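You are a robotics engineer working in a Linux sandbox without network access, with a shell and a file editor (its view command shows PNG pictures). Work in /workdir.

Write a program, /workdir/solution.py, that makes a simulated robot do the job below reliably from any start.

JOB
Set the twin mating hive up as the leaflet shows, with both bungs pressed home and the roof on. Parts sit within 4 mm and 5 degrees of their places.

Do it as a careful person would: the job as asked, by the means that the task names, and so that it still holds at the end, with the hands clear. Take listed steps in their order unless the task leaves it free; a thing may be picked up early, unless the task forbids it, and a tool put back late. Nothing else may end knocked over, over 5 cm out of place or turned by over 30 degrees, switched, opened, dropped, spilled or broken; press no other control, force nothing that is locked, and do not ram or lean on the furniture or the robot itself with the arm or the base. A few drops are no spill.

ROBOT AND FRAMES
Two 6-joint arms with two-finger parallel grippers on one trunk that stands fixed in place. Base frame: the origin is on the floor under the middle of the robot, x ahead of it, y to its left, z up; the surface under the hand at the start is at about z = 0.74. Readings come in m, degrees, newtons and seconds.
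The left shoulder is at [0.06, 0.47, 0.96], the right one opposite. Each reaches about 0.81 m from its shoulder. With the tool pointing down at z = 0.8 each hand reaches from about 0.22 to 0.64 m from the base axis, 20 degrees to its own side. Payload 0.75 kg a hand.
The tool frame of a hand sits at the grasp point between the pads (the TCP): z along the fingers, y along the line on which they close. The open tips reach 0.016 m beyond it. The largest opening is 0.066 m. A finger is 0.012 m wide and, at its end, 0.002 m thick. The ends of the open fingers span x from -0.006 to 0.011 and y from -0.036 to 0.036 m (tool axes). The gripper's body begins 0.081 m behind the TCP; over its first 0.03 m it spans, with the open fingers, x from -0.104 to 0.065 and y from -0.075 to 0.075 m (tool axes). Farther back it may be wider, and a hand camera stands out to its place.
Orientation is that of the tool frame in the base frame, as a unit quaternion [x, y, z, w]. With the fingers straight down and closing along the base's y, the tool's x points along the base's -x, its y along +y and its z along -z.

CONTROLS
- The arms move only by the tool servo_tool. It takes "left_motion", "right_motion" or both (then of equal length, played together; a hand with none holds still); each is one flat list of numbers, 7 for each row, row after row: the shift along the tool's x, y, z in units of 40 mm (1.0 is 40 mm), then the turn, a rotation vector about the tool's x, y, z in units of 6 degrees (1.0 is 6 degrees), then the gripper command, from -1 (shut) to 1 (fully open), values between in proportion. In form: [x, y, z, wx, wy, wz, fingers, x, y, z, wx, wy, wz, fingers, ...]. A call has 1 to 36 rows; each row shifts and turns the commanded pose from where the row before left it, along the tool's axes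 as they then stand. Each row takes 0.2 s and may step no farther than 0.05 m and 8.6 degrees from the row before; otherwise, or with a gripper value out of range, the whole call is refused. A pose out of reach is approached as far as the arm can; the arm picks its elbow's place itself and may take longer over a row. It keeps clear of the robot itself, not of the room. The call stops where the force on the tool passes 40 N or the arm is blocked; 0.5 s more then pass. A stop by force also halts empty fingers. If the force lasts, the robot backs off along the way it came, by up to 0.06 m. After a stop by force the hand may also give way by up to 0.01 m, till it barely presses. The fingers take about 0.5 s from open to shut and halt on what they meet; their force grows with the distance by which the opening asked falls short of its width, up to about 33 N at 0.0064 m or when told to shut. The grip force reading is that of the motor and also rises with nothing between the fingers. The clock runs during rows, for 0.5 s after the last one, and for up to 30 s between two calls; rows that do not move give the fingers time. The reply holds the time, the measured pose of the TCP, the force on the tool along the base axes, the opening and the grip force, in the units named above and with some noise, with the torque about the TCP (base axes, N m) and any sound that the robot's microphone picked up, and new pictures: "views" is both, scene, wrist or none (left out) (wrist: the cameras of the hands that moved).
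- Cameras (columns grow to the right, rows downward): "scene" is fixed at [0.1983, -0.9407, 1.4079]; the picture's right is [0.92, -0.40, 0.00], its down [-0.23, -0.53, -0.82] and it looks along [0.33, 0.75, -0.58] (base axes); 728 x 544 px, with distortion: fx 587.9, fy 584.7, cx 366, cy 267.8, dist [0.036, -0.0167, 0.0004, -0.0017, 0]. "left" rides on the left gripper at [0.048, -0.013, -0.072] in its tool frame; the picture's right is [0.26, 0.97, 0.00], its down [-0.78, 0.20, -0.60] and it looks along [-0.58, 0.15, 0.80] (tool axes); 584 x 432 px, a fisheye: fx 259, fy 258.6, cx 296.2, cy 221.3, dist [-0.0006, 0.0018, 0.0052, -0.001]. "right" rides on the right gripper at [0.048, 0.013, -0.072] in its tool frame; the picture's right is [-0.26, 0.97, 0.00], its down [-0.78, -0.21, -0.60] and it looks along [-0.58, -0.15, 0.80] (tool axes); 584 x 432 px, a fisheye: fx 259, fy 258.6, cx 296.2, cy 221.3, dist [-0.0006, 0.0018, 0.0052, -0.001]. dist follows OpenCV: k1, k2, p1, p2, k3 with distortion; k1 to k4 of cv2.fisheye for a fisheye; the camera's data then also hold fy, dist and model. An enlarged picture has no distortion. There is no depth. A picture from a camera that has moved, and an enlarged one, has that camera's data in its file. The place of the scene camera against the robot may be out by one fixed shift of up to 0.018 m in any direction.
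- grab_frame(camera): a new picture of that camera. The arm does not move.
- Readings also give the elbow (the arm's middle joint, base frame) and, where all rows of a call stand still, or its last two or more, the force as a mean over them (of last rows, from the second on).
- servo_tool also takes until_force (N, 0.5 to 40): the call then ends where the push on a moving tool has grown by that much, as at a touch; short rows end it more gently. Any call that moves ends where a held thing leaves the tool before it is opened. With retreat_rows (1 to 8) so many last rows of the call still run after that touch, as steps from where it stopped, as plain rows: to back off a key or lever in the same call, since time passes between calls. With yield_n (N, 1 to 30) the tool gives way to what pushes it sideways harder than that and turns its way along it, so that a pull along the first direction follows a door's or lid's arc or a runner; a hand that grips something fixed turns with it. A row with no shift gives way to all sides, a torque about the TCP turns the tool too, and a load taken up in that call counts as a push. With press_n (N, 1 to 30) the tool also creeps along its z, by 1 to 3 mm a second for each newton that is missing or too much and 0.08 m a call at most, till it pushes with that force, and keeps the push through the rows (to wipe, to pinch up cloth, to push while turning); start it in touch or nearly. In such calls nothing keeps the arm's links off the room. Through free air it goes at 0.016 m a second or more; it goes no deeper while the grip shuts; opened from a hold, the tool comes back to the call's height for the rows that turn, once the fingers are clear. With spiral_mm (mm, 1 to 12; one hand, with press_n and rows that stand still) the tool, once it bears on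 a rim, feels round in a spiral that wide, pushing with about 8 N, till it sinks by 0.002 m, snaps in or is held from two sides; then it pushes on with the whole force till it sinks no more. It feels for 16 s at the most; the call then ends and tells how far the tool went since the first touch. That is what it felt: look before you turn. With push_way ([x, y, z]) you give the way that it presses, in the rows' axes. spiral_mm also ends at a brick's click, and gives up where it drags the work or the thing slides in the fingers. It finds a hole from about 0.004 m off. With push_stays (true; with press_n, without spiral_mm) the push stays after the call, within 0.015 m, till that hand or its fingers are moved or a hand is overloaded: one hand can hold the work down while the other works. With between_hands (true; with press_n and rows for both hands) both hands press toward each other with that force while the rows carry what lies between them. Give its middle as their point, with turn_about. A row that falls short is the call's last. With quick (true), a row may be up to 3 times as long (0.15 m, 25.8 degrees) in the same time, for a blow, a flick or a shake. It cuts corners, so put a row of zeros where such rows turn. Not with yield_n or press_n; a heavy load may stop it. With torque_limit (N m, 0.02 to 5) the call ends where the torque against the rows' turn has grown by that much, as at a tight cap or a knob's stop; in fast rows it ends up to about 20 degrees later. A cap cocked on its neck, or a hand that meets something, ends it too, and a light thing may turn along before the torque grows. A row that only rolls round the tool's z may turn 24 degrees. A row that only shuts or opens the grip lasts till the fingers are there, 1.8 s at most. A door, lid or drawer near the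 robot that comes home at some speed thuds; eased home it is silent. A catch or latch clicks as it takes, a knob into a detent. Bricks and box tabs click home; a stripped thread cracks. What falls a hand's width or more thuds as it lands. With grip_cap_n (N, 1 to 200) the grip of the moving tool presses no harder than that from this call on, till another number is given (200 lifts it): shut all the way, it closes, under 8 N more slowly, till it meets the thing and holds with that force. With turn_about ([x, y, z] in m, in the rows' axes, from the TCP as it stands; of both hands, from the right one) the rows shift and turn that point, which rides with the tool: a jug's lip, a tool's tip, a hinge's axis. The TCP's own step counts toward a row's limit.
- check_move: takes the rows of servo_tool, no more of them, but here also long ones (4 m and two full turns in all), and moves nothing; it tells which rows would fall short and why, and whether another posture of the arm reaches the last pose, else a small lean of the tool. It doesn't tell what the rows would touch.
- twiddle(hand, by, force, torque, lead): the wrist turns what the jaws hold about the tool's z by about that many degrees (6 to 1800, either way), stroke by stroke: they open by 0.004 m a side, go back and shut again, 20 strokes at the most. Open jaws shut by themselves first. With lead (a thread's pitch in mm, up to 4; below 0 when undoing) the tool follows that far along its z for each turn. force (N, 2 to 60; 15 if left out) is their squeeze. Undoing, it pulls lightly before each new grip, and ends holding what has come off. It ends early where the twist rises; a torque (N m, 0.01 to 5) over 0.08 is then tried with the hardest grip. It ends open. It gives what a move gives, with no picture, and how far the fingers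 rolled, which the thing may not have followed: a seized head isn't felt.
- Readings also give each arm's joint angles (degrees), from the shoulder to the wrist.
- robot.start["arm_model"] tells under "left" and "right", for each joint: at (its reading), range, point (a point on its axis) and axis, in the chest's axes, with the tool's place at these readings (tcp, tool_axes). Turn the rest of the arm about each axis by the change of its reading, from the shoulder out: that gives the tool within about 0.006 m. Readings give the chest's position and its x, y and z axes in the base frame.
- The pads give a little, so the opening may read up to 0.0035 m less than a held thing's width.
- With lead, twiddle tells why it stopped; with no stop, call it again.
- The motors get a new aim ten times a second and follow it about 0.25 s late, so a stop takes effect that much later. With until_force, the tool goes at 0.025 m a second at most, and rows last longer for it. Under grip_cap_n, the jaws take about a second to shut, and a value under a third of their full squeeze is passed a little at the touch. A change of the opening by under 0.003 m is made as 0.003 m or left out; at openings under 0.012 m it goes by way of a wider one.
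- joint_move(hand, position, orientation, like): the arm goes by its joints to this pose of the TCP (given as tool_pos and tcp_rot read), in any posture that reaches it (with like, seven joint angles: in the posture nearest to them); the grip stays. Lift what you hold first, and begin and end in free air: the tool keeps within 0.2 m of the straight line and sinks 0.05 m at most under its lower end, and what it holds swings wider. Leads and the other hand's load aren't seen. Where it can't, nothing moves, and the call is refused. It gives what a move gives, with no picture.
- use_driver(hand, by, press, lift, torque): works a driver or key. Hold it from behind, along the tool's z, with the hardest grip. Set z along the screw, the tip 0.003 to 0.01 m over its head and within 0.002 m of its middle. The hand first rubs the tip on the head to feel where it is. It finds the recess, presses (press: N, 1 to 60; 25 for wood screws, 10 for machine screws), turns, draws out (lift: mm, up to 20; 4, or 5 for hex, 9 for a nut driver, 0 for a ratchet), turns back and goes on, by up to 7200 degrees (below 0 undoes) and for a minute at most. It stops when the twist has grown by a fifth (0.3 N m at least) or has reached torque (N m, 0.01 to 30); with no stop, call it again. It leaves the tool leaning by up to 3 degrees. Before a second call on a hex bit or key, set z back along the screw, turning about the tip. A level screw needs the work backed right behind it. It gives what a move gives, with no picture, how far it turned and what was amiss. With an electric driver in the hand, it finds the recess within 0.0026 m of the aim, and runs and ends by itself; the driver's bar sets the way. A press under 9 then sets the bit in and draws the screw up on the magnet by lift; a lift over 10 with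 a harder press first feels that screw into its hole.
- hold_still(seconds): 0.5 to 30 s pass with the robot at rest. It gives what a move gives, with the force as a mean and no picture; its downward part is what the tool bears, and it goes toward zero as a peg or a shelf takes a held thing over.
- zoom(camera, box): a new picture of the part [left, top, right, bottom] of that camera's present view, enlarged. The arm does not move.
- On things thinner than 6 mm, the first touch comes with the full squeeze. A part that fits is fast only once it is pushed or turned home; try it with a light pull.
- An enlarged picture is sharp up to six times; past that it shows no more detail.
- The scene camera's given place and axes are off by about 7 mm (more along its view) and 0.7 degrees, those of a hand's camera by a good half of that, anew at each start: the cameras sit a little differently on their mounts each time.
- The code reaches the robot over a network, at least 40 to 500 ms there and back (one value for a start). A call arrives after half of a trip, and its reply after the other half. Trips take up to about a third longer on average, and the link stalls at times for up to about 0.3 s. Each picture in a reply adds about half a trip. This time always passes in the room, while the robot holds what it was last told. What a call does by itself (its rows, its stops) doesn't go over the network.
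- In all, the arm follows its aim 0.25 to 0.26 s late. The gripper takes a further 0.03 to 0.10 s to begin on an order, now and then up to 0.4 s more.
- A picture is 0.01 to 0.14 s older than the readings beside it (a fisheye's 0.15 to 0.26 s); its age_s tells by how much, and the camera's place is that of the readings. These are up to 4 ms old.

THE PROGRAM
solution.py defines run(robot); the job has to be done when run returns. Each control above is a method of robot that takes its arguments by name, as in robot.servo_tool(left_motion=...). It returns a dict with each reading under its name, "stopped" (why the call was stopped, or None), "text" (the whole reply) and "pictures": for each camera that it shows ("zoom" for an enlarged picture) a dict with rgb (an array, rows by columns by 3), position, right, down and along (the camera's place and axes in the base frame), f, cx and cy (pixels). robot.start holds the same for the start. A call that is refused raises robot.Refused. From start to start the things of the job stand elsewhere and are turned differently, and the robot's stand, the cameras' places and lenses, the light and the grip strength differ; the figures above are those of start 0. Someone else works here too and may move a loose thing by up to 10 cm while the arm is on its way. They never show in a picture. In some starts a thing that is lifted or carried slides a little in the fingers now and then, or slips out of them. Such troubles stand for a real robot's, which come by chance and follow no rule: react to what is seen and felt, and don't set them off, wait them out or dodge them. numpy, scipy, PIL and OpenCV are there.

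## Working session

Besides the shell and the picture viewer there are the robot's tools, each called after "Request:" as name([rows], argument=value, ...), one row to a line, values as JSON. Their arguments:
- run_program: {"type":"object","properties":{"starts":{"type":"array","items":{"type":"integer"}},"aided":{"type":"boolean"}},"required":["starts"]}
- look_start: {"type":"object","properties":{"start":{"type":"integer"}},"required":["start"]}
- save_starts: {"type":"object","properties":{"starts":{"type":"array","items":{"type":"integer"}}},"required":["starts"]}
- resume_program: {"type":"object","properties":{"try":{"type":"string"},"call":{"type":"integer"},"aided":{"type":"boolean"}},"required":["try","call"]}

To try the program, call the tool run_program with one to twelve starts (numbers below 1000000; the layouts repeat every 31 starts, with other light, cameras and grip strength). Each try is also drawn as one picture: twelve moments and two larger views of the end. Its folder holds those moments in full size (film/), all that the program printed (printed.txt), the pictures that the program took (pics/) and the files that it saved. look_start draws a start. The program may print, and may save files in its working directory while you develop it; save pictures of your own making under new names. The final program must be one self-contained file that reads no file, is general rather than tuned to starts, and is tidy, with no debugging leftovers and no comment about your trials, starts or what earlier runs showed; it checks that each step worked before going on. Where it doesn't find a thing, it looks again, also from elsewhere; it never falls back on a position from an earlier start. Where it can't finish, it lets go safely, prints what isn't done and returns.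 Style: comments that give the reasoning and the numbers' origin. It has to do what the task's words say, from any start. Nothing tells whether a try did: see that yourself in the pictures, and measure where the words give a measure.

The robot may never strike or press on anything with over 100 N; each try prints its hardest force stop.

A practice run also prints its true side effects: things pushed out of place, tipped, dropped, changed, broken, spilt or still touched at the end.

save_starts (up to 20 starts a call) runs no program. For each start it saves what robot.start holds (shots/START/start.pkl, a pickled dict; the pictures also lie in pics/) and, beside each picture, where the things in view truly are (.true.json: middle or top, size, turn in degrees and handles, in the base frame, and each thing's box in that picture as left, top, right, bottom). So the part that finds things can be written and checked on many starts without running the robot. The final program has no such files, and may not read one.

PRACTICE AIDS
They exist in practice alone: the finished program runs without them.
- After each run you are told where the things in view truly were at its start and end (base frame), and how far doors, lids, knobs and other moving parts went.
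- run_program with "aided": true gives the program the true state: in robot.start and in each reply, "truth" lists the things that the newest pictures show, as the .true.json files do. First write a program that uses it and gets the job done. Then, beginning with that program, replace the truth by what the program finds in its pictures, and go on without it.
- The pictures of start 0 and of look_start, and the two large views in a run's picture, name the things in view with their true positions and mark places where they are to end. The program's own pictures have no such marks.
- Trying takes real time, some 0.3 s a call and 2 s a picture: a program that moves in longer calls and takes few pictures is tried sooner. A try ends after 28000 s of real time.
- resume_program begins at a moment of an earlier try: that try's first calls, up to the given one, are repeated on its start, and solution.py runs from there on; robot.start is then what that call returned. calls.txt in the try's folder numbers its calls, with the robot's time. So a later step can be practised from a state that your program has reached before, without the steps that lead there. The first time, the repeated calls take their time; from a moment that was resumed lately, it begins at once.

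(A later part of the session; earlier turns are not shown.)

```bash
cd /workdir && cat src/80_handling.py
```

```text
# ---------------------------------------------------------------------------------------------
# Taking hold of things, putting them aside, and passing them from hand to hand.  Ways to do so
# are compared by a cost; an easy hold costs about 2.
# ---------------------------------------------------------------------------------------------

BACK_OFF = 0.05             # a hand comes and goes this far along its fingers
LINE_UP = 9 * MM            # the height of a hand is good to about 5 mm
SQUEEZE = 0.005             # the opening may read 3.5 mm less than a held thing's width, known to 1.5 mm
REGRASP, IN_THE_WAY = 16, 25        # putting a thing down to take it anew; putting another aside first
NO_ROOM = 60                        # taking a thing for which the hand reaches no free spot

Plan = collections.namedtuple("Plan", "cost hand name grip tool width")


def leaning(rng, count):
    """Random attitudes of a hand that points down, leaning towards its camera or away from it."""
    return pose(turn(2, rng.uniform(-np.pi, np.pi, count)) @ turn(1, np.pi - rng.uniform(0, 62 * DEG, count))
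                @ turn(2, rng.choice((0, np.pi), count) + rng.normal(size=count) * 12 * DEG))


class Handler(Seeker):
    def __init__(self, robot):
        super().__init__(robot)
        self.grips = {kind: Grips(kind, self.shapes[kind], self.robot_shapes) for kind in PINCHES}
        self.tried, self.keep_clear, self.misses = [], [], collections.Counter()

    # ---- rating holds ----

    def loose(self, *without):
        """The things that could be put aside."""
        return [name for name in self.around(*without) if kind_of(name) in RESTS and name not in self.seated]

    def reach_cost(self, hand, *tools, leeway=0.0):
        """The strain of passing through several stacks of tool poses, one after the other."""
        angles = np.array([solve(stack, hand) for stack in tools])
        swing = abs(angles - angles[0]).max((0, -1))
        return strain(angles, leeway).max(0) + np.where(swing < 60 * DEG, (swing / (40 * DEG)) ** 2, np.inf)

    def rooms_for(self, tools, opening, names):
        """The hand's least clearances from the bench and from some things, on its way to these poses."""
        probes, solids = self.hand_probes(opening), self.solids(names)
        return np.min([clearances(tools @ shift(z=-back), probes, solids) for back in (0, 0.02, BACK_OFF)], axis=0)

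    def opening_for(self, tool, width, names, leeways):
        """The fingers open as far as leaves equal room inside and outside of them."""
        openings = np.minimum(width + np.array(leeways) * MM, FULL_OPENING)
        return max(openings, key=lambda opening: min(self.rooms_for(tool, opening, names).min(), (opening - width) / 2))

    def rate(self, hand, tools, openings, lift, names, loose=(), leeway=0.0):
        """The cost of each tool pose among some things, and of the straight way up from there."""
        cost = self.reach_cost(hand, tools, shift(z=lift) @ tools, tools @ shift(z=-BACK_OFF), leeway=leeway)
        openings, movable = np.broadcast_to(openings, cost.shape), np.array([[name in loose] for name in ("bench", *names, "mount")])
        for opening in np.unique(openings[np.isfinite(cost)]):
            some = np.flatnonzero(np.isfinite(cost) & (openings == opening))
            rooms = self.rooms_for(tools[some], opening, names)
            cost[some] += np.where(rooms > np.where(movable, MM, -2 * MM), (np.maximum(6 * MM - rooms, 0) / (4 * MM)) ** 2,
                                   np.where(movable, IN_THE_WAY, np.inf)).sum(0)
        # The hand's camera sees most from above.
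        return cost + 0.5 * (1 - tools[:, 2, 0]) + 0.7 * (1 + tools[:, 2, 2])

    def lift_for(self, name):
        """How far a thing has to rise to be free of all round it."""
        lifts = np.array([0.025, 0.04, 0.06, 0.08, 0.1, 0.12])
        probes = self.load_probes(name, np.eye(4))
        room = clearance(pose(p=np.outer(lifts, UP)) @ self.pose(name), probes, self.solids(self.around(name)))
        return lifts[np.argmax(room > min(0.012, room.max() - MM))]

    def plan_taking(self, name, values=None, loose=()):
        """The best way to take a thing; values tell for each hand what each hold costs from then on."""
        grips, M, lift, plans = self.grips[kind_of(name)], self.pose(name), self.lift_for(name), []
        for hand in HANDS:
            cost = grips.costs + (0 if values is None else values[hand])
            some = np.flatnonzero(np.isfinite(cost))
            cost[some] += self.rate(hand, M @ grips.tools[some], grips.widths[some] + 0.01, lift, self.around(name), loose)
            # A hold that was used on this thing before has not done the job.
            for plan in self.tried:
                if (plan.hand, plan.name) == (hand, name):
                    distance, angle = gap(plan.tool, grips.tools)
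                    cost += 3 * np.exp(-distance / 0.03 - angle / (30 * DEG))
            best = np.argmin(cost)
            plans.append(Plan(cost[best], hand, name, best, grips.tools[best], grips.widths[best]))
        return min(plans, key=lambda plan: plan.cost)

    def in_the_way(self, tool, opening, loose):
        """The loose things that a hand would touch on its way to a pose; that way is noted to be kept clear."""
        points = apply(np.array([tool, tool @ shift(z=-BACK_OFF)]), self.hand_probes(opening)[:, :3]).reshape(-1, 3)
        blockers = [name for name, room in zip(loose, self.rooms_for(tool, opening, loose)[1:]) if room <= MM]
        if blockers:
            self.keep_clear.append(footprint(points[points[:, 2] < points[:, 2].min() + 0.09]))
        return blockers

    def pick_up(self, plan, pinned=()):
        """Takes a thing as planned, or else the first thing that has to be put aside for that."""
        if not np.isfinite(plan.cost):
            return self.draw_out(plan.name)
        pinned = (*pinned, plan.name)
        blockers = self.in_the_way(self.pose(plan.name) @ plan.tool, plan.width + 0.01, self.loose(*pinned))
        if blockers and plan.cost >= IN_THE_WAY:
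            self.pick_up_any(blockers, pinned)
        else:
            self.take(plan)

    def pick_up_any(self, names, pinned=()):
        self.pick_up(min((self.plan_clearing(name, pinned) for name in names), key=lambda plan: plan.cost), pinned)

    # ---- one hand ----

    def inspect(self, hand, name, *more):
        """Looks through the hand's camera at a thing, and at others if they show."""
        seen = self.look(hand, [*more, name])
        if seen.get("hive") is False and self.look("scene", ["hive"], self.corners("hive"))["hive"]:
            seen["hive"] = None
        self.miss_none(seen)
        return seen

    def miss_none(self, seen):
        gone = [name for name in seen if seen[name] is False and name not in FIXTURES]
        for name in set(gone) & set(self.around()):
            self.lose(name)
        if gone:
            raise Trouble(f"the {gone[0]} is not where it was")

    def neighbours(self, name):
        """What may have been moved into the way, or helps to tell where the hand is."""
        return [other for other in self.unseated()
                if other != name and ground_gap(self.footprint(name), self.footprint(other)) < 0.1]

    def reach_for(self, hand, name, tool, width):
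        """Brings the open fingers round a thing, correcting by what the hand's camera shows."""
        self.set_opening(hand, self.opening_for(self.pose(name) @ tool, width, self.around(name), (26, 20, 15, 10)))
        self.travel(hand, self.pose(name) @ tool @ shift(z=-BACK_OFF))
        before = self.pose(name) @ tool
        room = self.rooms_for(before, self.arms[hand].opening, self.around(name)).min()
        self.inspect(hand, name, *self.neighbours(name))
        if gap(before, self.pose(name) @ tool)[0] > 0.02:
            raise Trouble(f"the {name} has moved")
        if self.rooms_for(self.pose(name) @ tool, self.arms[hand].opening, self.around(name)).min() < min(room, 0) - 4 * MM:
            raise Trouble(f"something has come too near the {name}")
        self.glide(hand, self.pose(name) @ tool @ shift(z=-0.02))
        self.inspect(hand, name)
        self.settle(hand, self.pose(name) @ tool @ shift(z=-0.02), 2 * MM)
        self.glide(hand, self.pose(name) @ tool, CREEP)
        if np.linalg.norm(self.miss(hand, self.pose(name) @ tool)[0]) > 0.012:
            raise Trouble(f"the {hand} hand does not get round the {name}")
        self.settle(hand, self.pose(name) @ tool, 1.8 * MM, CREEP, tries=3, height=2 * MM)

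    def grip(self, hand, name, grip):
        """Shuts the fingers on a thing; it then lies centred between them and flat against their pads."""
        arm, grips = self.arms[hand], self.grips[kind_of(name)]
        tool, width = grips.tools[grip], grips.widths[grip]
        self.set_opening(hand, 0)
        if not max(width - SQUEEZE, MM) < arm.opening < width + 3 * MM:
            raise Trouble(f"the {hand} hand missed the {name}")
        about = pose(p=PINCH)
        off = difference(about, inverse(self.pose(hand)) @ self.pose(name) @ tool @ about) * [1, 0, 1, 0, 1, 0]
        held = about @ motion(off) @ inverse(about) @ inverse(tool)
        own = adjoint(inverse(held) @ about)
        self.add(name, hand, held, own @ spread([1.5, 0.5, 1.5], [2, 2.5, 2]) @ own.T, self.nodes[name].shape)
        self.nodes[name].play = own @ spread([3, 0.3, 3], [1.5, 5, 1.5]) @ own.T
        arm.load, arm.width, arm.attempts = name, width, 0

    def take(self, plan):
        hand, lift = plan.hand, self.lift_for(plan.name)
        self.tried.append(plan)
        self.rest(OTHER_HAND[hand])
        self.reach_for(hand, plan.name, plan.tool, plan.width)
        try:
            self.grip(hand, plan.name, plan.grip)
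        except Trouble:
            # The thing is sought anew; if that does not help, it is being seen wrongly.
            self.misses[plan.name] += 1
            self.lose(plan.name, mistaken=self.misses[plan.name] % 2 == 0)
            raise
        self.nudge(hand, lift * UP)
        self.check_load(hand)

    def holds(self, hand):
        arm = self.arms[hand]
        return arm.opening > max(arm.width - SQUEEZE, MM)

    def check_load(self, hand):
        if not self.holds(hand):
            raise Trouble(f"the {self.arms[hand].load} slipped out of the {hand} hand")
        self.inspect(hand, self.arms[hand].load)

    def withdraw(self, hand, opening):
        """Opens the fingers and draws them back along themselves."""
        self.set_opening(hand, opening)
        self.glide(hand, self.pose(hand) @ shift(z=-0.02), CREEP)
        self.glide(hand, self.pose(hand) @ shift(z=0.02 - BACK_OFF), afresh=True)
        self.anchor(hand)

    def let_go(self, hand, parent=None, leeways=(16, 12, 8, 5)):
        arm = self.arms[hand]
        name, arm.load = arm.load, None
        self.attach(name, parent)
        self.loosen(name, spread(1.5, 1.5))
        self.nodes[name].play = FREE_PLAY
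        self.level(name)
        self.withdraw(hand, self.opening_for(self.pose(hand), arm.width, self.around(name), leeways))

    # ---- with a fingertip ----

    def touch_down(self, hand, name, tool):
        """Sets the shut fingers down on a thing, at a pose in its frame."""
        self.rest(OTHER_HAND[hand])
        self.set_opening(hand, 0)
        self.travel(hand, shift(z=0.025) @ self.pose(name) @ tool)
        self.inspect(hand, name)
        self.settle(hand, shift(z=LINE_UP) @ self.pose(name) @ tool, 2 * MM, point=FINGERTIP)
        self.glide(hand, self.pose(name) @ tool, CREEP, FINGERTIP)
        self.press(hand, 2, rows=10)

    def stroke_starts(self, name, ways):
        """Where a fingertip may begin to draw a thing each of some ways, and the costs: on its top, or behind it as a rake."""
        rng, shape, M, eye = self.rng, self.nodes[name].shape, self.pose(name), self.middle(name) + UP
        behind = (shape.radius + 0.03) * rng.uniform(size=(len(ways), 1)) ** 2 - 5 * MM
        aside = rng.normal(size=(len(ways), 1)) * shape.radius / 3
        rays = aside * np.cross(UP, ways) - behind * ways - UP
        nearness, faces = shape.cast(apply(inverse(M), eye), rays @ M[:3, :3])
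        spots = eye + rays / np.where(nearness > 0, nearness, 1 / (eye[2] - TABLE_Z))[:, None]
        # Borne on from above, the thing stays upright while the finger's push, with friction, points well inside its foot.
        hull = apply(M, shape.hull)
        foot = footprint(hull[hull[:, 2] < hull[:, 2].min() + 3 * MM])
        aims = np.stack([spots, spots + (spots[:, 2:] - hull[:, 2].min()) * ways], 1)
        tipping = np.maximum(0.01 + ground_gap(foot, footprint(aims[:, :, None])).max(1), 0) / MM
        on_top = np.where(shape.normals[faces] @ M[2, :3] > 0.8, tipping + rng.uniform(0, 6), np.inf)
        # A rake has to come down behind the thing, and to meet it near its middle.
        raking = np.where(ground_gap(self.footprint(name), footprint(spots[:, None])) > 0, (4 * aside[:, 0] / shape.radius) ** 2, np.inf)
        return spots, np.where(nearness > 0, on_top, raking)

    def draw_out(self, name):
        """Draws a thing that no hand can take over the bench by a fingertip: nearer, and into the open."""
        others, pulls, plans = self.around(name), 0.08 * COMPASS, []
        swept = np.maximum(self.footprint(name) + pulls @ COMPASS.T, self.footprint(name))
        rooms = np.min([self.bench_gap(swept)] + [ground_gap(swept, self.footprint(other)) for other in others], axis=0)
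        for hand in HANDS:
            far = np.linalg.norm((self.middle(name) + pulls - shoulder(hand))[:, :2], axis=1)
            worth = np.clip(0.02 - rooms, 0, 0.04) / 0.005 + far / 0.01
            ways = self.rng.choice(np.argsort(worth)[:len(pulls) // 4], 20000)
            spots, cost = self.stroke_starts(name, COMPASS[ways])
            tools = pose(p=spots + 7 * MM * UP) @ leaning(self.rng, len(spots)) @ pose(p=-FINGERTIP)
            cost += worth[ways] + self.rate(hand, tools, 0, 0.02, self.around(), [name])
            best = np.argsort(cost)[:200]
            tools, some = tools[best], pulls[ways[best]]
            cost = cost[best] + sum(self.rate(hand, pose(p=share * some) @ tools, 0, 0.02, others) for share in (0.5, 1))
            plans.append((cost.min(), hand, tools[np.argmin(cost)], some[np.argmin(cost)]))
        cost, hand, tool, pull = min(plans, key=lambda plan: plan[0])
        if not np.isfinite(cost):
            raise Trouble(f"no hand can get at the {name}")
        self.touch_down(hand, name, inverse(self.pose(name)) @ tool)
        self.press(hand, 2, sway=np.outer(np.linspace(0, 1, 20), pull))
        self.nudge(hand, 0.05 * UP)
        self.set_opening(hand, FULL_OPENING)
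        self.lose(name)
        self.discover(hand)

    # ---- putting things down ----

    def bench_gap(self, prints):
        """How far footprints stay inside the bench's edges."""
        low, high = self.bench_span()
        return (np.r_[high, -low] - prints[..., ::len(COMPASS) // 4]).min(-1)

    def free_spots(self, name, count=9000):
        """Poses at which a thing can be left, and their costs."""
        kind, shape, rng = kind_of(name), self.nodes[name].shape, self.rng
        others, cells = self.around(name), BENCH_GRID[self.bench_seen]
        zones = np.array([self.footprint(other) for other in others] + [zone - 0.008 for zone in self.keep_clear])
        room = ground_gap(footprint(cells[:, None])[:, None], zones).min(1)
        reach = np.min([np.linalg.norm((cells - shoulder(hand))[:, :2], axis=1) for hand in HANDS], axis=0)
        cells = cells[(room > np.sort(shape.high - shape.low)[1] / 2) & (reach < 0.68)]
        R = turn(2, rng.uniform(-np.pi, np.pi, count)) @ turn(0, rng.choice(RESTS.get(kind, (-90, 90)), count) * DEG)
        spots = lying(shape, R, *(rng.choice(cells, count) - R @ shape.centre).T[:2]) if len(cells) else np.zeros((0, 4, 4))
        prints = footprint(apply(spots, shape.hull))
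        gaps = np.min([self.bench_gap(prints) + 0.015] + [ground_gap(prints, zone) for zone in zones], axis=0)
        cells = np.rint((apply(spots, shape.samples)[..., :2] - BENCH_GRID[0, 0, :2]) / 0.01).astype(int)
        bare = self.bench_seen[tuple(np.clip(cells, 0, np.array(self.bench_seen.shape) - 1).T)].mean(0)
        good = (gaps > 0.012) & (bare > 0.7)
        spots, costs = spots[good], (np.maximum(0.05 - gaps[good], 0) / 0.016) ** 2
        # One cover also lies well on the battens of the other.
        for other in self.loose(name):
            if kind == kind_of(other) == "cover" and self.pose(other)[2, 3] < TABLE_Z + 3 * MM:
                stacked = self.pose(other) @ standing(0, 0, shape.high[2], np.arange(24) * 15 * DEG)
                prints = footprint(apply(stacked, shape.hull))
                gaps = np.min([ground_gap(prints, zone) for zone in np.delete(zones, others.index(other), 0)], axis=0)
                spots, costs = np.vstack([spots, stacked[gaps > 0.005]]), np.r_[costs, np.full(np.sum(gaps > 0.005), 5.0)]
        return spots, costs + np.linalg.norm(spots[:, :2, 3] - self.pose(name)[:2, 3], axis=1) / 0.2

    def plan_clearing(self, name, pinned=()):
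        """The best way to take a thing that is only to be put aside."""
        grips, (spots, costs) = self.grips[kind_of(name)], self.free_spots(name)
        some = self.rng.permutation(len(spots))[:300]
        poses = spots[some, None] @ grips.tools
        return self.plan_taking(name, {hand: (strain(solve(poses, hand)) + costs[some, None]).min(0, initial=NO_ROOM)
                                       for hand in HANDS}, self.loose(name, *pinned))

    def choose_spot(self, hand, values):
        """The free spot within the hand's reach from which the thing is best taken again."""
        name = self.arms[hand].load
        grips, (spots, costs) = self.grips[kind_of(name)], self.free_spots(name)
        # A thing that was taken from a higher place may have to drop the last bit, as the hand meets the bench first.
        held, opening = inverse(self.nodes[name].local), self.arms[hand].width + 0.01
        drops = np.clip(-clearance(spots @ held, self.hand_probes(opening), []), 0, 0.025)
        spots[:, 2, 3] += drops
        costs += drops / (3 * MM) + self.rate(hand, spots @ held, opening, 0.04, self.around())
        order = np.argsort(costs)[:min(400, np.isfinite(costs).sum())]
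        spots, costs = spots[order], costs[order]
        if not len(spots):
            raise Trouble(f"there is no room to put the {name} down")
        # First by the arms' reach alone, then exactly for the best few.
        later = np.full(len(spots), 100.0)
        for tilt, taker in itertools.product(np.unique(spots[:, 2, 1].round(1)), HANDS):
            some = np.flatnonzero(spots[:, 2, 1].round(1) == tilt)
            value = grips.costs + (0 if values is None else values[taker])
            holds = np.flatnonzero(grips.off_bench(spots[some[0]]) & np.isfinite(value))
            holds = holds[np.argsort(value[holds] + self.rng.uniform(0, 4, len(holds)))[:120]]
            cost = strain(solve(spots[some, None] @ grips.tools[holds], taker)) + value[holds]
            later[some] = np.minimum(later[some], cost.min(1, initial=np.inf))

        def total(index):
            with self.imagining({name: spots[index]}):
                return costs[index] + min(self.plan_taking(name, values).cost, 100)

        return spots[min(np.argsort(costs + later)[:5], key=total)]

    def put_down(self, hand, values=None):
        name = self.arms[hand].load
        spot = self.choose_spot(hand, values)

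        def aim(height):
            return shift(z=height) @ spot @ inverse(self.nodes[name].local)

        self.rest(OTHER_HAND[hand])
        self.travel(hand, aim(0.04))
        self.inspect(hand, name, *self.neighbours(name))
        self.glide(hand, aim(0.012))
        self.settle(hand, aim(0.012), 4 * MM, tries=2)
        self.glide(hand, aim(0.002), CREEP)
        self.press(hand, 2)
        self.let_go(hand)
        self.inspect(hand, name)

    def put_down_blind(self, hand):
        """Puts down a thing of which it is not known how it lies in the fingers."""
        name = self.arms[hand].load
        tool = self.choose_spot(hand, None) @ inverse(self.nodes[name].local)
        self.travel(hand, shift(z=self.nodes[name].shape.radius) @ tool)
        self.press(hand, 2, rows=30)
        self.let_go(hand, leeways=(30,))
        self.lose(name)

    # ---- two hands ----

    def meeting(self, giver, held, tool):
        """Where in the air a thing is best passed on, and the cost; held and tool are the two holds."""
        count, taker = 4000, OTHER_HAND[giver]
        places = self.rng.uniform((0.26, -0.16, 0.98), (0.42, 0.16, 1.08), (count, 3))
        given = pose(Rotation.random(count, self.rng).as_matrix(), places)
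        M = given @ inverse(held)
        tools = {giver: given, taker: M @ tool}
        cost = sum(self.reach_cost(hand, stack, stack @ shift(z=-BACK_OFF)) + abs(solve(stack, hand)[:, 3:]).sum(1) / 6
                   for hand, stack in tools.items())
        # Each wrist stays on its own side and over the thing, and the thing hangs as upright as it can.
        left, right = (apply(tools[hand], -HAND_LENGTH * UP) for hand in HANDS)
        cost += 1 - M[:, 2, 2] + np.where((left[:, 1] - right[:, 1] > 0.24) & (np.minimum(left, right)[:, 2] > 0.98), 0, np.inf)
        return M[np.argmin(cost)], cost.min()

    def passing_costs(self, giver, values):
        """The cost of handing a thing over, for each hold of the taker's."""
        arm = self.arms[giver]
        grips, held = self.grips[kind_of(arm.load)], inverse(self.nodes[arm.load].local)
        return values[OTHER_HAND[giver]] + grips.costs + passing_cost(grips.beside(held[None], np.array([arm.width]))[0])

    def pass_on(self, giver, costs):
        taker, arm = OTHER_HAND[giver], self.arms[giver]
        name = arm.load
        grips, held = self.grips[kind_of(name)], inverse(self.nodes[name].local)
        plans = [(*self.meeting(giver, held, grips.tools[grip]), grip) for grip in np.argsort(costs)[:25]]
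        M, cost, grip = min(plans, key=lambda plan: plan[1] + costs[plan[2]])
        if not np.isfinite(cost + costs[grip]):
            raise Trouble(f"the {name} cannot be handed over")
        self.rest(taker)
        self.travel(giver, M @ held)
        self.check_load(giver)
        self.reach_for(taker, name, grips.tools[grip], grips.widths[grip])
        self.grip(taker, name, grip)
        arm.load = None
        self.withdraw(giver, arm.width + 0.016)
        self.check_load(taker)
        self.rest(giver)
```

```bash
cd /workdir && cat src/90_job.py src/88_siting.py src/35_grips.py
```

```text
# ---------------------------------------------------------------------------------------------
# The job.  Each step is chosen afresh from what is believed, so after any trouble the program
# only has to get its hands clear and its belief right again.
# ---------------------------------------------------------------------------------------------

PATIENCE = 40           # steps without a part more in its seat
# Before these parts hide them, and at the end, the parts that may have shifted since are looked at again.
AUDITS = {"cover": ("feeder", "frame"), "roof": ("cover", "bung"), None: ("slide", "roof")}


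class Builder(Siter):
    def __init__(self, robot):
        super().__init__(robot)
        self.sited, self.audits = False, dict(AUDITS)
        # A plan that finds no choice at all ends in one of the last two.
        self.mishaps = Trouble, robot.Refused, ValueError, LookupError

    def next_kind(self):
        return next((kind for kind in SEATS if self.free_seats(kind)), None)

    def needed(self):
        return [name for name in self.missing if name not in (*ROUGH, "slide stand")]

    def step(self):
        """Does the next thing that is to be done; False once there is none."""
        holder, needed = next((hand for hand in HANDS if self.arms[hand].load), None), self.needed()
        unpressed = [name for name in self.seated
                     if kind_of(name) == "bung" and name not in self.snapped and self.presses[name] < PRESSES]
        if needed and not (holder and "hive" in self.things):
            self.seek(needed)
            if self.needed():
                raise Trouble(f"the {self.needed()[0]} is nowhere to be seen")
        elif holder and self.sited and kind_of(self.arms[holder].load) == self.next_kind():
            self.deliver(holder)
        elif holder:
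            self.put_down(holder)
        elif self.unconfirmed:
            self.confirm(next(iter(self.unconfirmed)))
        elif self.unchecked:
            self.check_seat(self.unchecked[0])
        elif unpressed:
            self.press_home(unpressed[0])
        elif self.next_kind() in self.audits:
            for hand in HANDS:
                self.rest(hand)
            self.audit(self.audits.pop(self.next_kind()))
        elif self.next_kind():
            self.keep_clear = []
            self.review([name for name in self.unseated() if name not in FIXTURES])
            if not self.needed():
                self.sited = self.fetch(self.next_kind()) if self.sited else not self.move_hive()
        else:
            return False
        return True

    def refit(self, hand):
        """Finds a thing again that has turned or slid between the fingers."""
        name = self.arms[hand].load
        node, picture, about = self.nodes[name], self.shoot(hand), pose(p=PINCH)
        held, guesses = node.local, []
        for angle in sorted(np.arange(-100, 101, 20) * DEG, key=abs):
            node.local = about @ pose(turn(1, angle)) @ inverse(about) @ held
            match = self.match(picture, name, 6 * node.play)
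            if match.count >= 25 and match.support > SURE:
                guesses.append((match.score - 0.2 * abs(angle), match))
        node.local = held
        if guesses:
            match = max(guesses, key=lambda guess: guess[0])[1]
            node.local = self.nodes[f"{hand} camera"].local @ match.seen
            self.loosen(name, 4 * node.play)
            self.absorb(name, match)
        return bool(guesses)

    def recover(self):
        """Gets the hands clear of everything, and finds out what they still hold."""
        self.note(self.robot.hold_still(seconds=0.6))
        for hand, arm in sorted(self.arms.items(), key=lambda item: item[1].load is not None):
            with contextlib.suppress(*self.mishaps):
                if arm.load and not self.holds(hand):
                    name, arm.load = arm.load, None
                    self.attach(name, None)
                    self.lose(name)
                if arm.load == "hive":
                    self.let_go(hand)
                elif arm.load:
                    known = self.look(hand, [arm.load])[arm.load] is not False or self.refit(hand)
                    self.nudge(hand, UP * (self.lift_for(arm.load) if "hive" in self.things else RIM * MM))
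                    if not known:
                        self.put_down_blind(hand)
                elif not self.at_rest(hand):
                    self.withdraw(hand, max(arm.opening + 0.01, FULL_OPENING * (arm.fingers + 1) / 2))

    def work(self):
        """Goes on step by step until the job is done or stops getting on; returns what was last amiss."""
        best, idle, amiss = 0, 0, None
        while idle < PATIENCE:
            try:
                if not self.step():
                    return None
            except self.mishaps as trouble:
                amiss, idle = str(trouble), idle + 2
                self.recover()
            best, idle = max(best, len(self.seated)), 0 if len(self.seated) > best else idle + 1
        return amiss or "the work did not get on"

    def finish(self):
        """Leaves nothing in the hands and the hands clear."""
        for hand, arm in self.arms.items():
            with contextlib.suppress(*self.mishaps):
                if arm.load:
                    self.put_down(hand)
            # Failing that, the thing is set down on whatever is under it.
            with contextlib.suppress(*self.mishaps):
                if arm.load:
                    for _ in range(4):
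                        self.press(hand, 2, rows=30)
                    self.let_go(hand)
            with contextlib.suppress(*self.mishaps):
                self.rest(hand)


def run(robot):
    builder = Builder(robot)
    builder.survey()
    amiss = builder.work()
    builder.finish()
    if amiss:
        left = [kind for kind, seats in SEATS.items() if sum(kind_of(name) == kind for name in builder.seated) < len(seats)]
        print(f"Not done: {amiss}.  Still to be set: {', '.join(left) or 'nothing'}.")
    for name in builder.seated:
        if kind_of(name) == "bung" and name not in builder.snapped:
            print(f"Not sure: {name} was not heard to snap home.")


# ---------------------------------------------------------------------------------------------
# Siting the hive.  Where it stands, the arms may not reach all its seats, above all when its front
# faces away.  It is too heavy for one hand to lift, so it is drawn over the bench by a wall.
# ---------------------------------------------------------------------------------------------

SITE_STEP, SITE_TURN = 0.015, 7.5 * DEG
BERTH = 0.012           # the moving hive keeps this far from other things
MOVING, CLEARING = 40, 10       # the costs of moving the hive at all, and of each thing put aside for that


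class Siter(Fitter):
    def fixed(self):
        return [name for name in self.around("hive") if name not in (*self.loose(), *self.seated)]

    def taking_costs(self, hand, name, names):
        grips = self.grips[kind_of(name)]
        return grips.costs + self.rate(hand, self.pose(name) @ grips.tools, grips.widths + 0.01, self.lift_for(name), names)

    def entry_costs(self, kind):
        """For each hand and hold: about what it costs to get a part of a kind into it."""
        grips, name = self.grips[kind], next(name for name in self.unseated() if kind_of(name) == kind)
        costs = {hand: self.taking_costs(hand, name, []) for hand in HANDS}
        if kind in RESTS:
            costs = {hand: np.minimum(cost, REGRASP + grips.costs) for hand, cost in costs.items()}
        for _ in range(2):
            costs = {hand: np.minimum(costs[hand], (grips.passing_costs + costs[OTHER_HAND[hand]]).min(1) + grips.costs)
                     for hand in HANDS}
        return costs

    def building_costs(self, sites):
        """About what it costs to fill all seats, for each of a stack of the hive's poses."""
        total, floor = np.zeros(len(sites)), lying(self.shapes["hive"], np.eye(3))
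        parts = [(self.shapes["hive"], floor)]
        for kind, seats in SEATS.items():
            parts += [(self.shapes[kind], floor @ seat) for seat in seats]
            if sum(kind_of(name) == kind for name in self.seated) == len(seats):
                continue
            grips, entry = self.grips[kind], self.entry_costs(kind)
            usable = grips.fit & grips.off_bench(lying(self.shapes[kind], np.eye(3)))
            probes = self.hand_probes(grips.widths[usable].max() + SETTING_ROOM)
            for index, seat in enumerate(seats, len(parts) - len(seats)):
                tools = (seat @ likenesses(kind)[:2 - (kind == "bung"), None] @ grips.tools[usable]).reshape(-1, 4, 4)
                free = clearance(floor @ shift(z=DROP[kind]) @ tools, probes, parts[:index] + parts[index + 1:]) > -MM
                if kind == "bung":
                    # Upright fingers reach 0.56 m from the shoulder; to press on a bung they had better not lean much.
                    far = np.min([np.linalg.norm(((sites @ seat)[:, :3, 3] - shoulder(hand))[:, :2], axis=1) for hand in HANDS], axis=0)
                    total += (np.maximum(far - 0.56, 0) / 0.045) ** 2
                best = np.full(len(sites), np.inf)
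                for hand in HANDS:
                    entries = np.resize(entry[hand][usable], len(tools))
                    holds = np.flatnonzero(free & np.isfinite(entries))
                    holds = holds[::1 + len(holds) // 90]
                    open_sites = np.flatnonzero(np.isfinite(total))
                    poses = sites[open_sites, None] @ tools[holds]
                    # An arm near the end of its reach is coarse, and the hive may yet shift a little.
                    cost = strain(solve(poses, hand))
                    near = np.isfinite(cost)
                    cost[near] = np.maximum(cost[near], strain(solve(shift(z=HOVER[kind]) @ poses[near], hand)))
                    cost = np.where(cost < 2.1, 2 * cost + entries[holds], np.inf)
                    if kind == "slide":
                        near = np.isfinite(cost)
                        cost[near] += np.where(clearance(poses[near], grips.probes[::3], self.solids(self.fixed())) > 0.01, 0, np.inf)
                    best[open_sites] = np.minimum(best[open_sites], cost.min(1, initial=np.inf))
                total += best
        return total

    def access_gaps(self, name, prints):
        """For footprints of the hive: the room that they leave for a hand that takes a thing or, failing that, touches it."""
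        grips = self.grips[kind_of(name)]
        tools = np.vstack([self.pose(name) @ grips.tools[self.taking_costs(hand, name, self.fixed()) < 8] for hand in HANDS])
        if not len(tools):
            tools = pose(p=self.middle(name) + 0.01 * UP) @ leaning(self.rng, 5000) @ pose(p=-FINGERTIP)
            tools = np.vstack([tools[self.rate(hand, tools, 0, 0.02, self.fixed()) < 8] for hand in HANDS])
        hands = apply(tools[::1 + len(tools) // 20], grips.probes[:, :3])
        gaps = [ground_gap(prints, footprint(points[points[:, 2] < TABLE_Z + (RIM + 20) * MM])) for points in hands]
        return np.max(gaps, axis=0) if gaps else np.ones(len(prints))

    def plan_site(self):
        """The hive's poses on its way to the best site; for each loose thing in that way, how soon it is."""
        M, hull = self.pose("hive"), self.shapes["hive"].hull
        steps = np.stack(np.meshgrid(np.arange(-16, 7), np.arange(-16, 17), np.arange(48), indexing="ij"), -1)
        cells = np.arange(steps.size // 3).reshape(steps.shape[:3])
        start, steps = cells[16, 16, 0], steps.reshape(-1, 3)
        sites = standing(*(M[:2, 3] + SITE_STEP * steps[:, :2]).T, TABLE_Z, yaw_of(M) + SITE_TURN * steps[:, 2])
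        prints = (footprint(hull @ np.swapaxes(sites[:48, :3, :3], 1, 2))[steps[:, 2]]
                  + sites[:, :3, 3].astype(np.float32) @ COMPASS.T)

        def too_near(gaps):
            return gaps < min(BERTH, gaps[start] - MM)

        gaps = [self.bench_gap(prints)] + [ground_gap(prints, self.footprint(name)) for name in self.fixed()]
        barred = np.any([too_near(gap) for gap in gaps], axis=0) | (abs(steps[:, :2] - [-5, 0]) >= [11, 16]).any(1)
        tight = sum((np.maximum(2.5 * BERTH - gap, 0) / BERTH) ** 2 for gap in gaps) / 3
        loose = self.loose()
        covers = np.array([too_near(ground_gap(prints, self.footprint(name))) for name in loose])
        prices = np.array([CLEARING if np.isfinite(self.plan_taking(name, None, self.loose(name)).cost) else 15 * CLEARING
                           for name in loose])
        sources, targets, weights = [], [], []
        for move in itertools.product((-1, 0, 1), repeat=3):
            a, b = cells.ravel(), np.roll(cells, move, (0, 1, 2)).ravel()
            a, b = a[~barred[a] & ~barred[b]], b[~barred[a] & ~barred[b]]
            sources.append(a)
            targets.append(b)
            weights.append(0.3 * np.linalg.norm(move) + tight[b] + prices @ (covers[:, b] & ~covers[:, a]))
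        graph = csr_matrix((np.concatenate(weights), (np.concatenate(sources), np.concatenate(targets))), (cells.size,) * 2)
        distances, previous = dijkstra(graph, indices=start, return_predecessors=True)

        ends = np.flatnonzero(np.isfinite(distances) & (steps % 2 == 0).all(1))
        shuts_in = np.array([self.access_gaps(name, prints[ends]) < 0.005 for name in loose]) & ~covers[:, ends]
        costs = distances[ends] + MOVING * (ends != start) + self.building_costs(sites[ends]) + prices @ shuts_in
        if not np.isfinite(costs.min()):
            raise Trouble("there is no site at which the hive can be built")
        path = [ends[np.argmin(costs)]]
        while path[0] != start:
            path.insert(0, previous[path[0]])
        blockers = {name: np.argmax(covered) if covered.any() else len(path) for name, covered, shut
                    in zip(loose, covers[:, path], shuts_in[:, np.argmin(costs)]) if covered.any() or shut}
        return sites[path], blockers

    def move_hive(self):
        """Does the next thing to get the hive to a good site; False if it is there."""
        path, blockers = self.plan_site()
        if len(path) == 1:
            return False
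        self.keep_clear = list(footprint(apply(path, self.shapes["hive"].hull)) + BERTH)
        plans = [plan for plan in map(self.plan_clearing, blockers) if np.isfinite(plan.cost)]
        if plans:
            self.pick_up(min(plans, key=lambda plan: plan.cost))
        else:
            self.drag(path[:min(blockers.values(), default=len(path))])
        return True

    def drag(self, path):
        """Draws the hive along a path, as far as one hold will do."""
        grips, plans = self.grips["hive"], []
        for hand in HANDS:
            holds, angles = np.arange(len(grips.tools)), solve(path[0] @ grips.tools, hand)
            # Fingers that lean along the wall have a longer hold on it, to turn it by.
            worst = grips.costs + 2 * abs(grips.tools[:, 2, 2] + 0.75)
            for count, M in enumerate(path):
                with self.imagining({"hive": M}):
                    cost = self.rate(hand, M @ grips.tools[holds], 0.03, 0, self.around("hive"))
                now = solve(M @ grips.tools[holds], hand)
                good = (cost < 6) & (abs(now - angles).max(1) < 35 * DEG)
                holds, angles, worst = holds[good], now[good], worst[good] + cost[good] / len(path)
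                if not len(holds):
                    break
                plans.append((worst.min() - 1.5 * count, count, hand, holds[np.argmin(worst)]))
        _, count, hand, grip = min(plans, default=(0, 0, None, None))
        if not count:
            raise Trouble("no hand can move the hive")
        self.rest(OTHER_HAND[hand])
        self.reach_for(hand, "hive", grips.tools[grip], grips.widths[grip])
        self.grip(hand, "hive", grip)
        self.haul(hand, path[1:count + 1])
        self.glide(hand, self.pose(hand), afresh=True)
        self.let_go(hand)
        self.inspect(hand, "hive")

    def haul(self, hand, path):
        """The hive trails the hand by some degrees, so the hand's camera corrects its lead as it goes."""
        node = self.nodes["hive"]
        for index, M in enumerate(path):
            for _ in range(3):
                self.glide(hand, M @ inverse(node.local), SLOW, node.local[:3, 3])
                if index % 2 == 0 or index == len(path) - 1:
                    self.loosen("hive", spread(1.5, 1.5))
                    self.check_load(hand)
                distance, angle = gap(self.pose("hive"), M)
                if distance < BERTH and angle < 6 * DEG:
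                    break
            else:
                raise Trouble("the hive does not follow the hand")


# ---------------------------------------------------------------------------------------------
# The ways to hold each thing, and the places where the things belong.
# ---------------------------------------------------------------------------------------------

def hand_probes(parts, opening):
    """Points on the hand with their margins, which grow away from the fingertips: its turn is less sure than their place."""
    points = np.vstack([parts[side].probes + [0, side * opening / 2, 0] for side in (-1, 1)]
                       + [parts["palm"].probes, parts["camera"].probes])
    return np.c_[points, 0.03 * np.linalg.norm(points - PINCH, axis=1)]


def row_of(xs, ys, zs):
    return list(itertools.product(xs, ys, zs))


def both_signs(*values):
    return sorted({sign * value for value in values for sign in (-1, 1)})


X_AXIS, Y_AXIS, Z_AXIS = np.eye(3)
# For each kind: pinch points, closing axis and width (mm), and whether the hold is fit for setting
# the thing in its place.  The other holds serve to pick it up and hand it over.
PINCHES = {
    "divider": [(row_of(both_signs(0, 18, 36), [0], [96]), Y_AXIS, 6, True),
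                (row_of(both_signs(52), [0], [45, 75]) + row_of(both_signs(0, 36), [0], [10]), Y_AXIS, 6, False)],
    "feeder": [(row_of(both_signs(0, 15, 30, 40), [0], [76]), Y_AXIS, 32, True),
               (row_of(both_signs(42), [0], [20, 45]), Y_AXIS, 32, False),
               (row_of(both_signs(60), both_signs(8), [76.5]), Z_AXIS, 7, False)],
    "frame": [(row_of(both_signs(0, 14, 28, 38), [0], [86.5]), Y_AXIS, 22, True),
              (row_of(both_signs(49), [0], [20, 55]), Y_AXIS, 18, False),
              (row_of(both_signs(59), both_signs(5), [86.5]) + row_of([0], both_signs(7.5), [86.5]), Z_AXIS, 7, False)],
    "slide": [([(0, -14, 47)], X_AXIS, 12, True),
              (row_of([0], [-1.5], [14, 30, 46]), X_AXIS, 40, False),
              (row_of(both_signs(15), [-1.5], [31, 46]), Y_AXIS, 3, False),
              (row_of(both_signs(15), [-1.5], [27.5]), Z_AXIS, 55, False),
              ([(0, -16, 46)], Z_AXIS, 18, False)],
    "cover": [(row_of(both_signs(46), both_signs(0, 20, 38), [17.5]), X_AXIS, 12, True)],
    "bung": [([(0, 0, 13.5)], X_AXIS, 35, True)],
    "roof": [(row_of(both_signs(0, 15), [0], [57]), Y_AXIS, 20, True)],
    "hive": [(row_of(both_signs(20, 55, 90), both_signs(66), [92]), Y_AXIS, 12, True),
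             (row_of(both_signs(128), both_signs(0, 35), [105]), X_AXIS, 12, True)],
}


# The hand as balls: centre, radius, and whether the ball goes along with a finger.
HAND_BALLS = np.array([(x * MM, side * y * MM, z * MM, radius * MM, on_finger) for x, y, z, radius, on_finger in (
    (4, 6, 8, 8, 1), (1, 12, -12, 14, 1), (0, 24, -48, 25, 1), (0, 45, -92, 38, 0), (-70, 0, -110, 38, 0),
    (52, 0, -83, 32, 0), (0, 0, -150, 45, 0)) for side in ((-1, 1) if y else (1,))])


class Grips:
    """All holds of one kind of thing, as tool poses in the thing's frame."""

    def __init__(self, kind, shape, parts):
        tools, widths, fit = [], [], []
        for pinches, axis, width, for_setting in PINCHES[kind]:
            down = -Z_AXIS if axis[2] == 0 else X_AXIS
            frames = [np.array([np.cross(y, down), y, down]).T @ turn(1, np.arange(0, 360, 7.5) * DEG) for y in (axis, -axis)]
            found = (pose(np.vstack(frames), np.array(pinches)[:, None] * MM) @ pose(p=-PINCH)).reshape(-1, 4, 4)
            # The open hand must get there without touching the thing itself.
            probes = hand_probes(parts, (width + 5) * MM)
            found = found[np.minimum(*(clearances(found @ shift(z=-back), probes, [(shape, np.eye(4))])[1]
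                                       for back in (0, 0.02))) > 0]
            if kind == "bung":
                found = (likenesses(kind)[:, None] @ found[found[:, 0, 1] > 0]).reshape(-1, 4, 4)
            tools += list(found)
            widths += [width * MM] * len(found)
            fit += [for_setting] * len(found)
        self.tools, self.widths, self.fit = np.array(tools), np.array(widths), np.array(fit)
        # A thing turns in the fingers the more easily the farther to one side its weight hangs.
        self.costs = np.linalg.norm((apply(self.tools, PINCH) - shape.centre)[:, :2], axis=1) / 0.04
        self.probes = hand_probes(parts, self.widths.max())

    def off_bench(self, M):
        """Which holds keep the hand off the bench while the thing lies at M."""
        return clearance(M @ self.tools, self.probes, []) > 2 * MM

    def beside(self, tools, widths):
        """For other holds of the same thing: the room between a hand there and one at each of these holds."""
        def balls(tools, widths):
            centres = HAND_BALLS[:, :3] + np.sign(HAND_BALLS[:, :3] * Y_AXIS) * (HAND_BALLS[:, 4] * widths[:, None] / 2)[..., None]
            return np.swapaxes(centres @ np.swapaxes(tools[:, :3, :3], 1, 2) + tools[:, None, :3, 3], 0, 1).astype(np.float32)

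        room = np.full((len(tools), len(self.tools)), FAR, np.float32)
        for (a, radius_a), (b, radius_b) in itertools.product(zip(balls(tools, widths), HAND_BALLS[:, 3]),
                                                              zip(balls(self.tools, self.widths), HAND_BALLS[:, 3])):
            np.minimum(room, cdist(a, b) - radius_a - radius_b, out=room)
        # The two arms come from opposite sides.
        return np.where(tools[:, :3, 2] @ self.tools[:, :3, 2].T < 0.2, room, -FAR)

    def passing_costs(self):
        return passing_cost(self.beside(self.tools, self.widths))


def passing_cost(room):
    return np.where(room > 6 * MM, 8 + ((FAR - room) / (10 * MM)) ** 2, np.inf)


def placed(x, y, z, yaw_deg):
    return standing(x * MM, y * MM, z * MM, yaw_deg * DEG)


# Each part's places in the hive's frame, in the leaflet's order.
SEATS = {
    "divider": [placed(0, 0, FLOOR, 90)],
    "feeder": [placed(x, 0, LEDGE - 73, 90) for x in FEEDER_SLOTS],
    "frame": [placed(x, 0, LEDGE - 83, 90) for x in FRAME_SLOTS],
    "slide": [placed(x, -72.5, FLOOR, 0) for x in ENTRANCES],
    "cover": [placed(x, 0, RIM - 4.5, 0) for x in COVER_PLACES],
    "bung": [placed(x, 0, RIM - 0.5, 0) for x in COVER_PLACES],
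    "roof": [placed(0, 0, 100, 0)],
}
# How far over its seat a part is clear of the hive.
HOVER = {"divider": 0.118, "feeder": 0.097, "frame": 0.107, "slide": 0.042, "cover": 0.03, "bung": 0.03, "roof": 0.05}
# Beside a hanging part there is little room for the fingers; once its lugs are in their 13 mm deep
# notches it is left to drop the rest.
DROP = collections.defaultdict(float, feeder=0.005, frame=0.005)


# How the things that can be put aside lie on the bench, as turns about their x axes in degrees: a
# slide rests on its back or on its tab.  Frames and the divider stay in their stands until needed.
RESTS = {"feeder": (0,), "slide": (-90, 64), "cover": (0,), "bung": (0,), "roof": (0,)}


def lying(shape, R, x=0.0, y=0.0):
    """The pose(s) of a thing that touches the bench in an attitude."""
    return pose(R, np.stack(np.broadcast_arrays(x, y, TABLE_Z - (R[..., 2, :] @ shape.hull.T).min(-1)), -1))


def likenesses(kind):
    """The turns after which a thing looks the same."""
    count = {"slide": 1, "hive": 1, "bung": 24}.get(kind, 2)
    return standing(0, 0, 0, np.arange(count) * 2 * np.pi / count)
```

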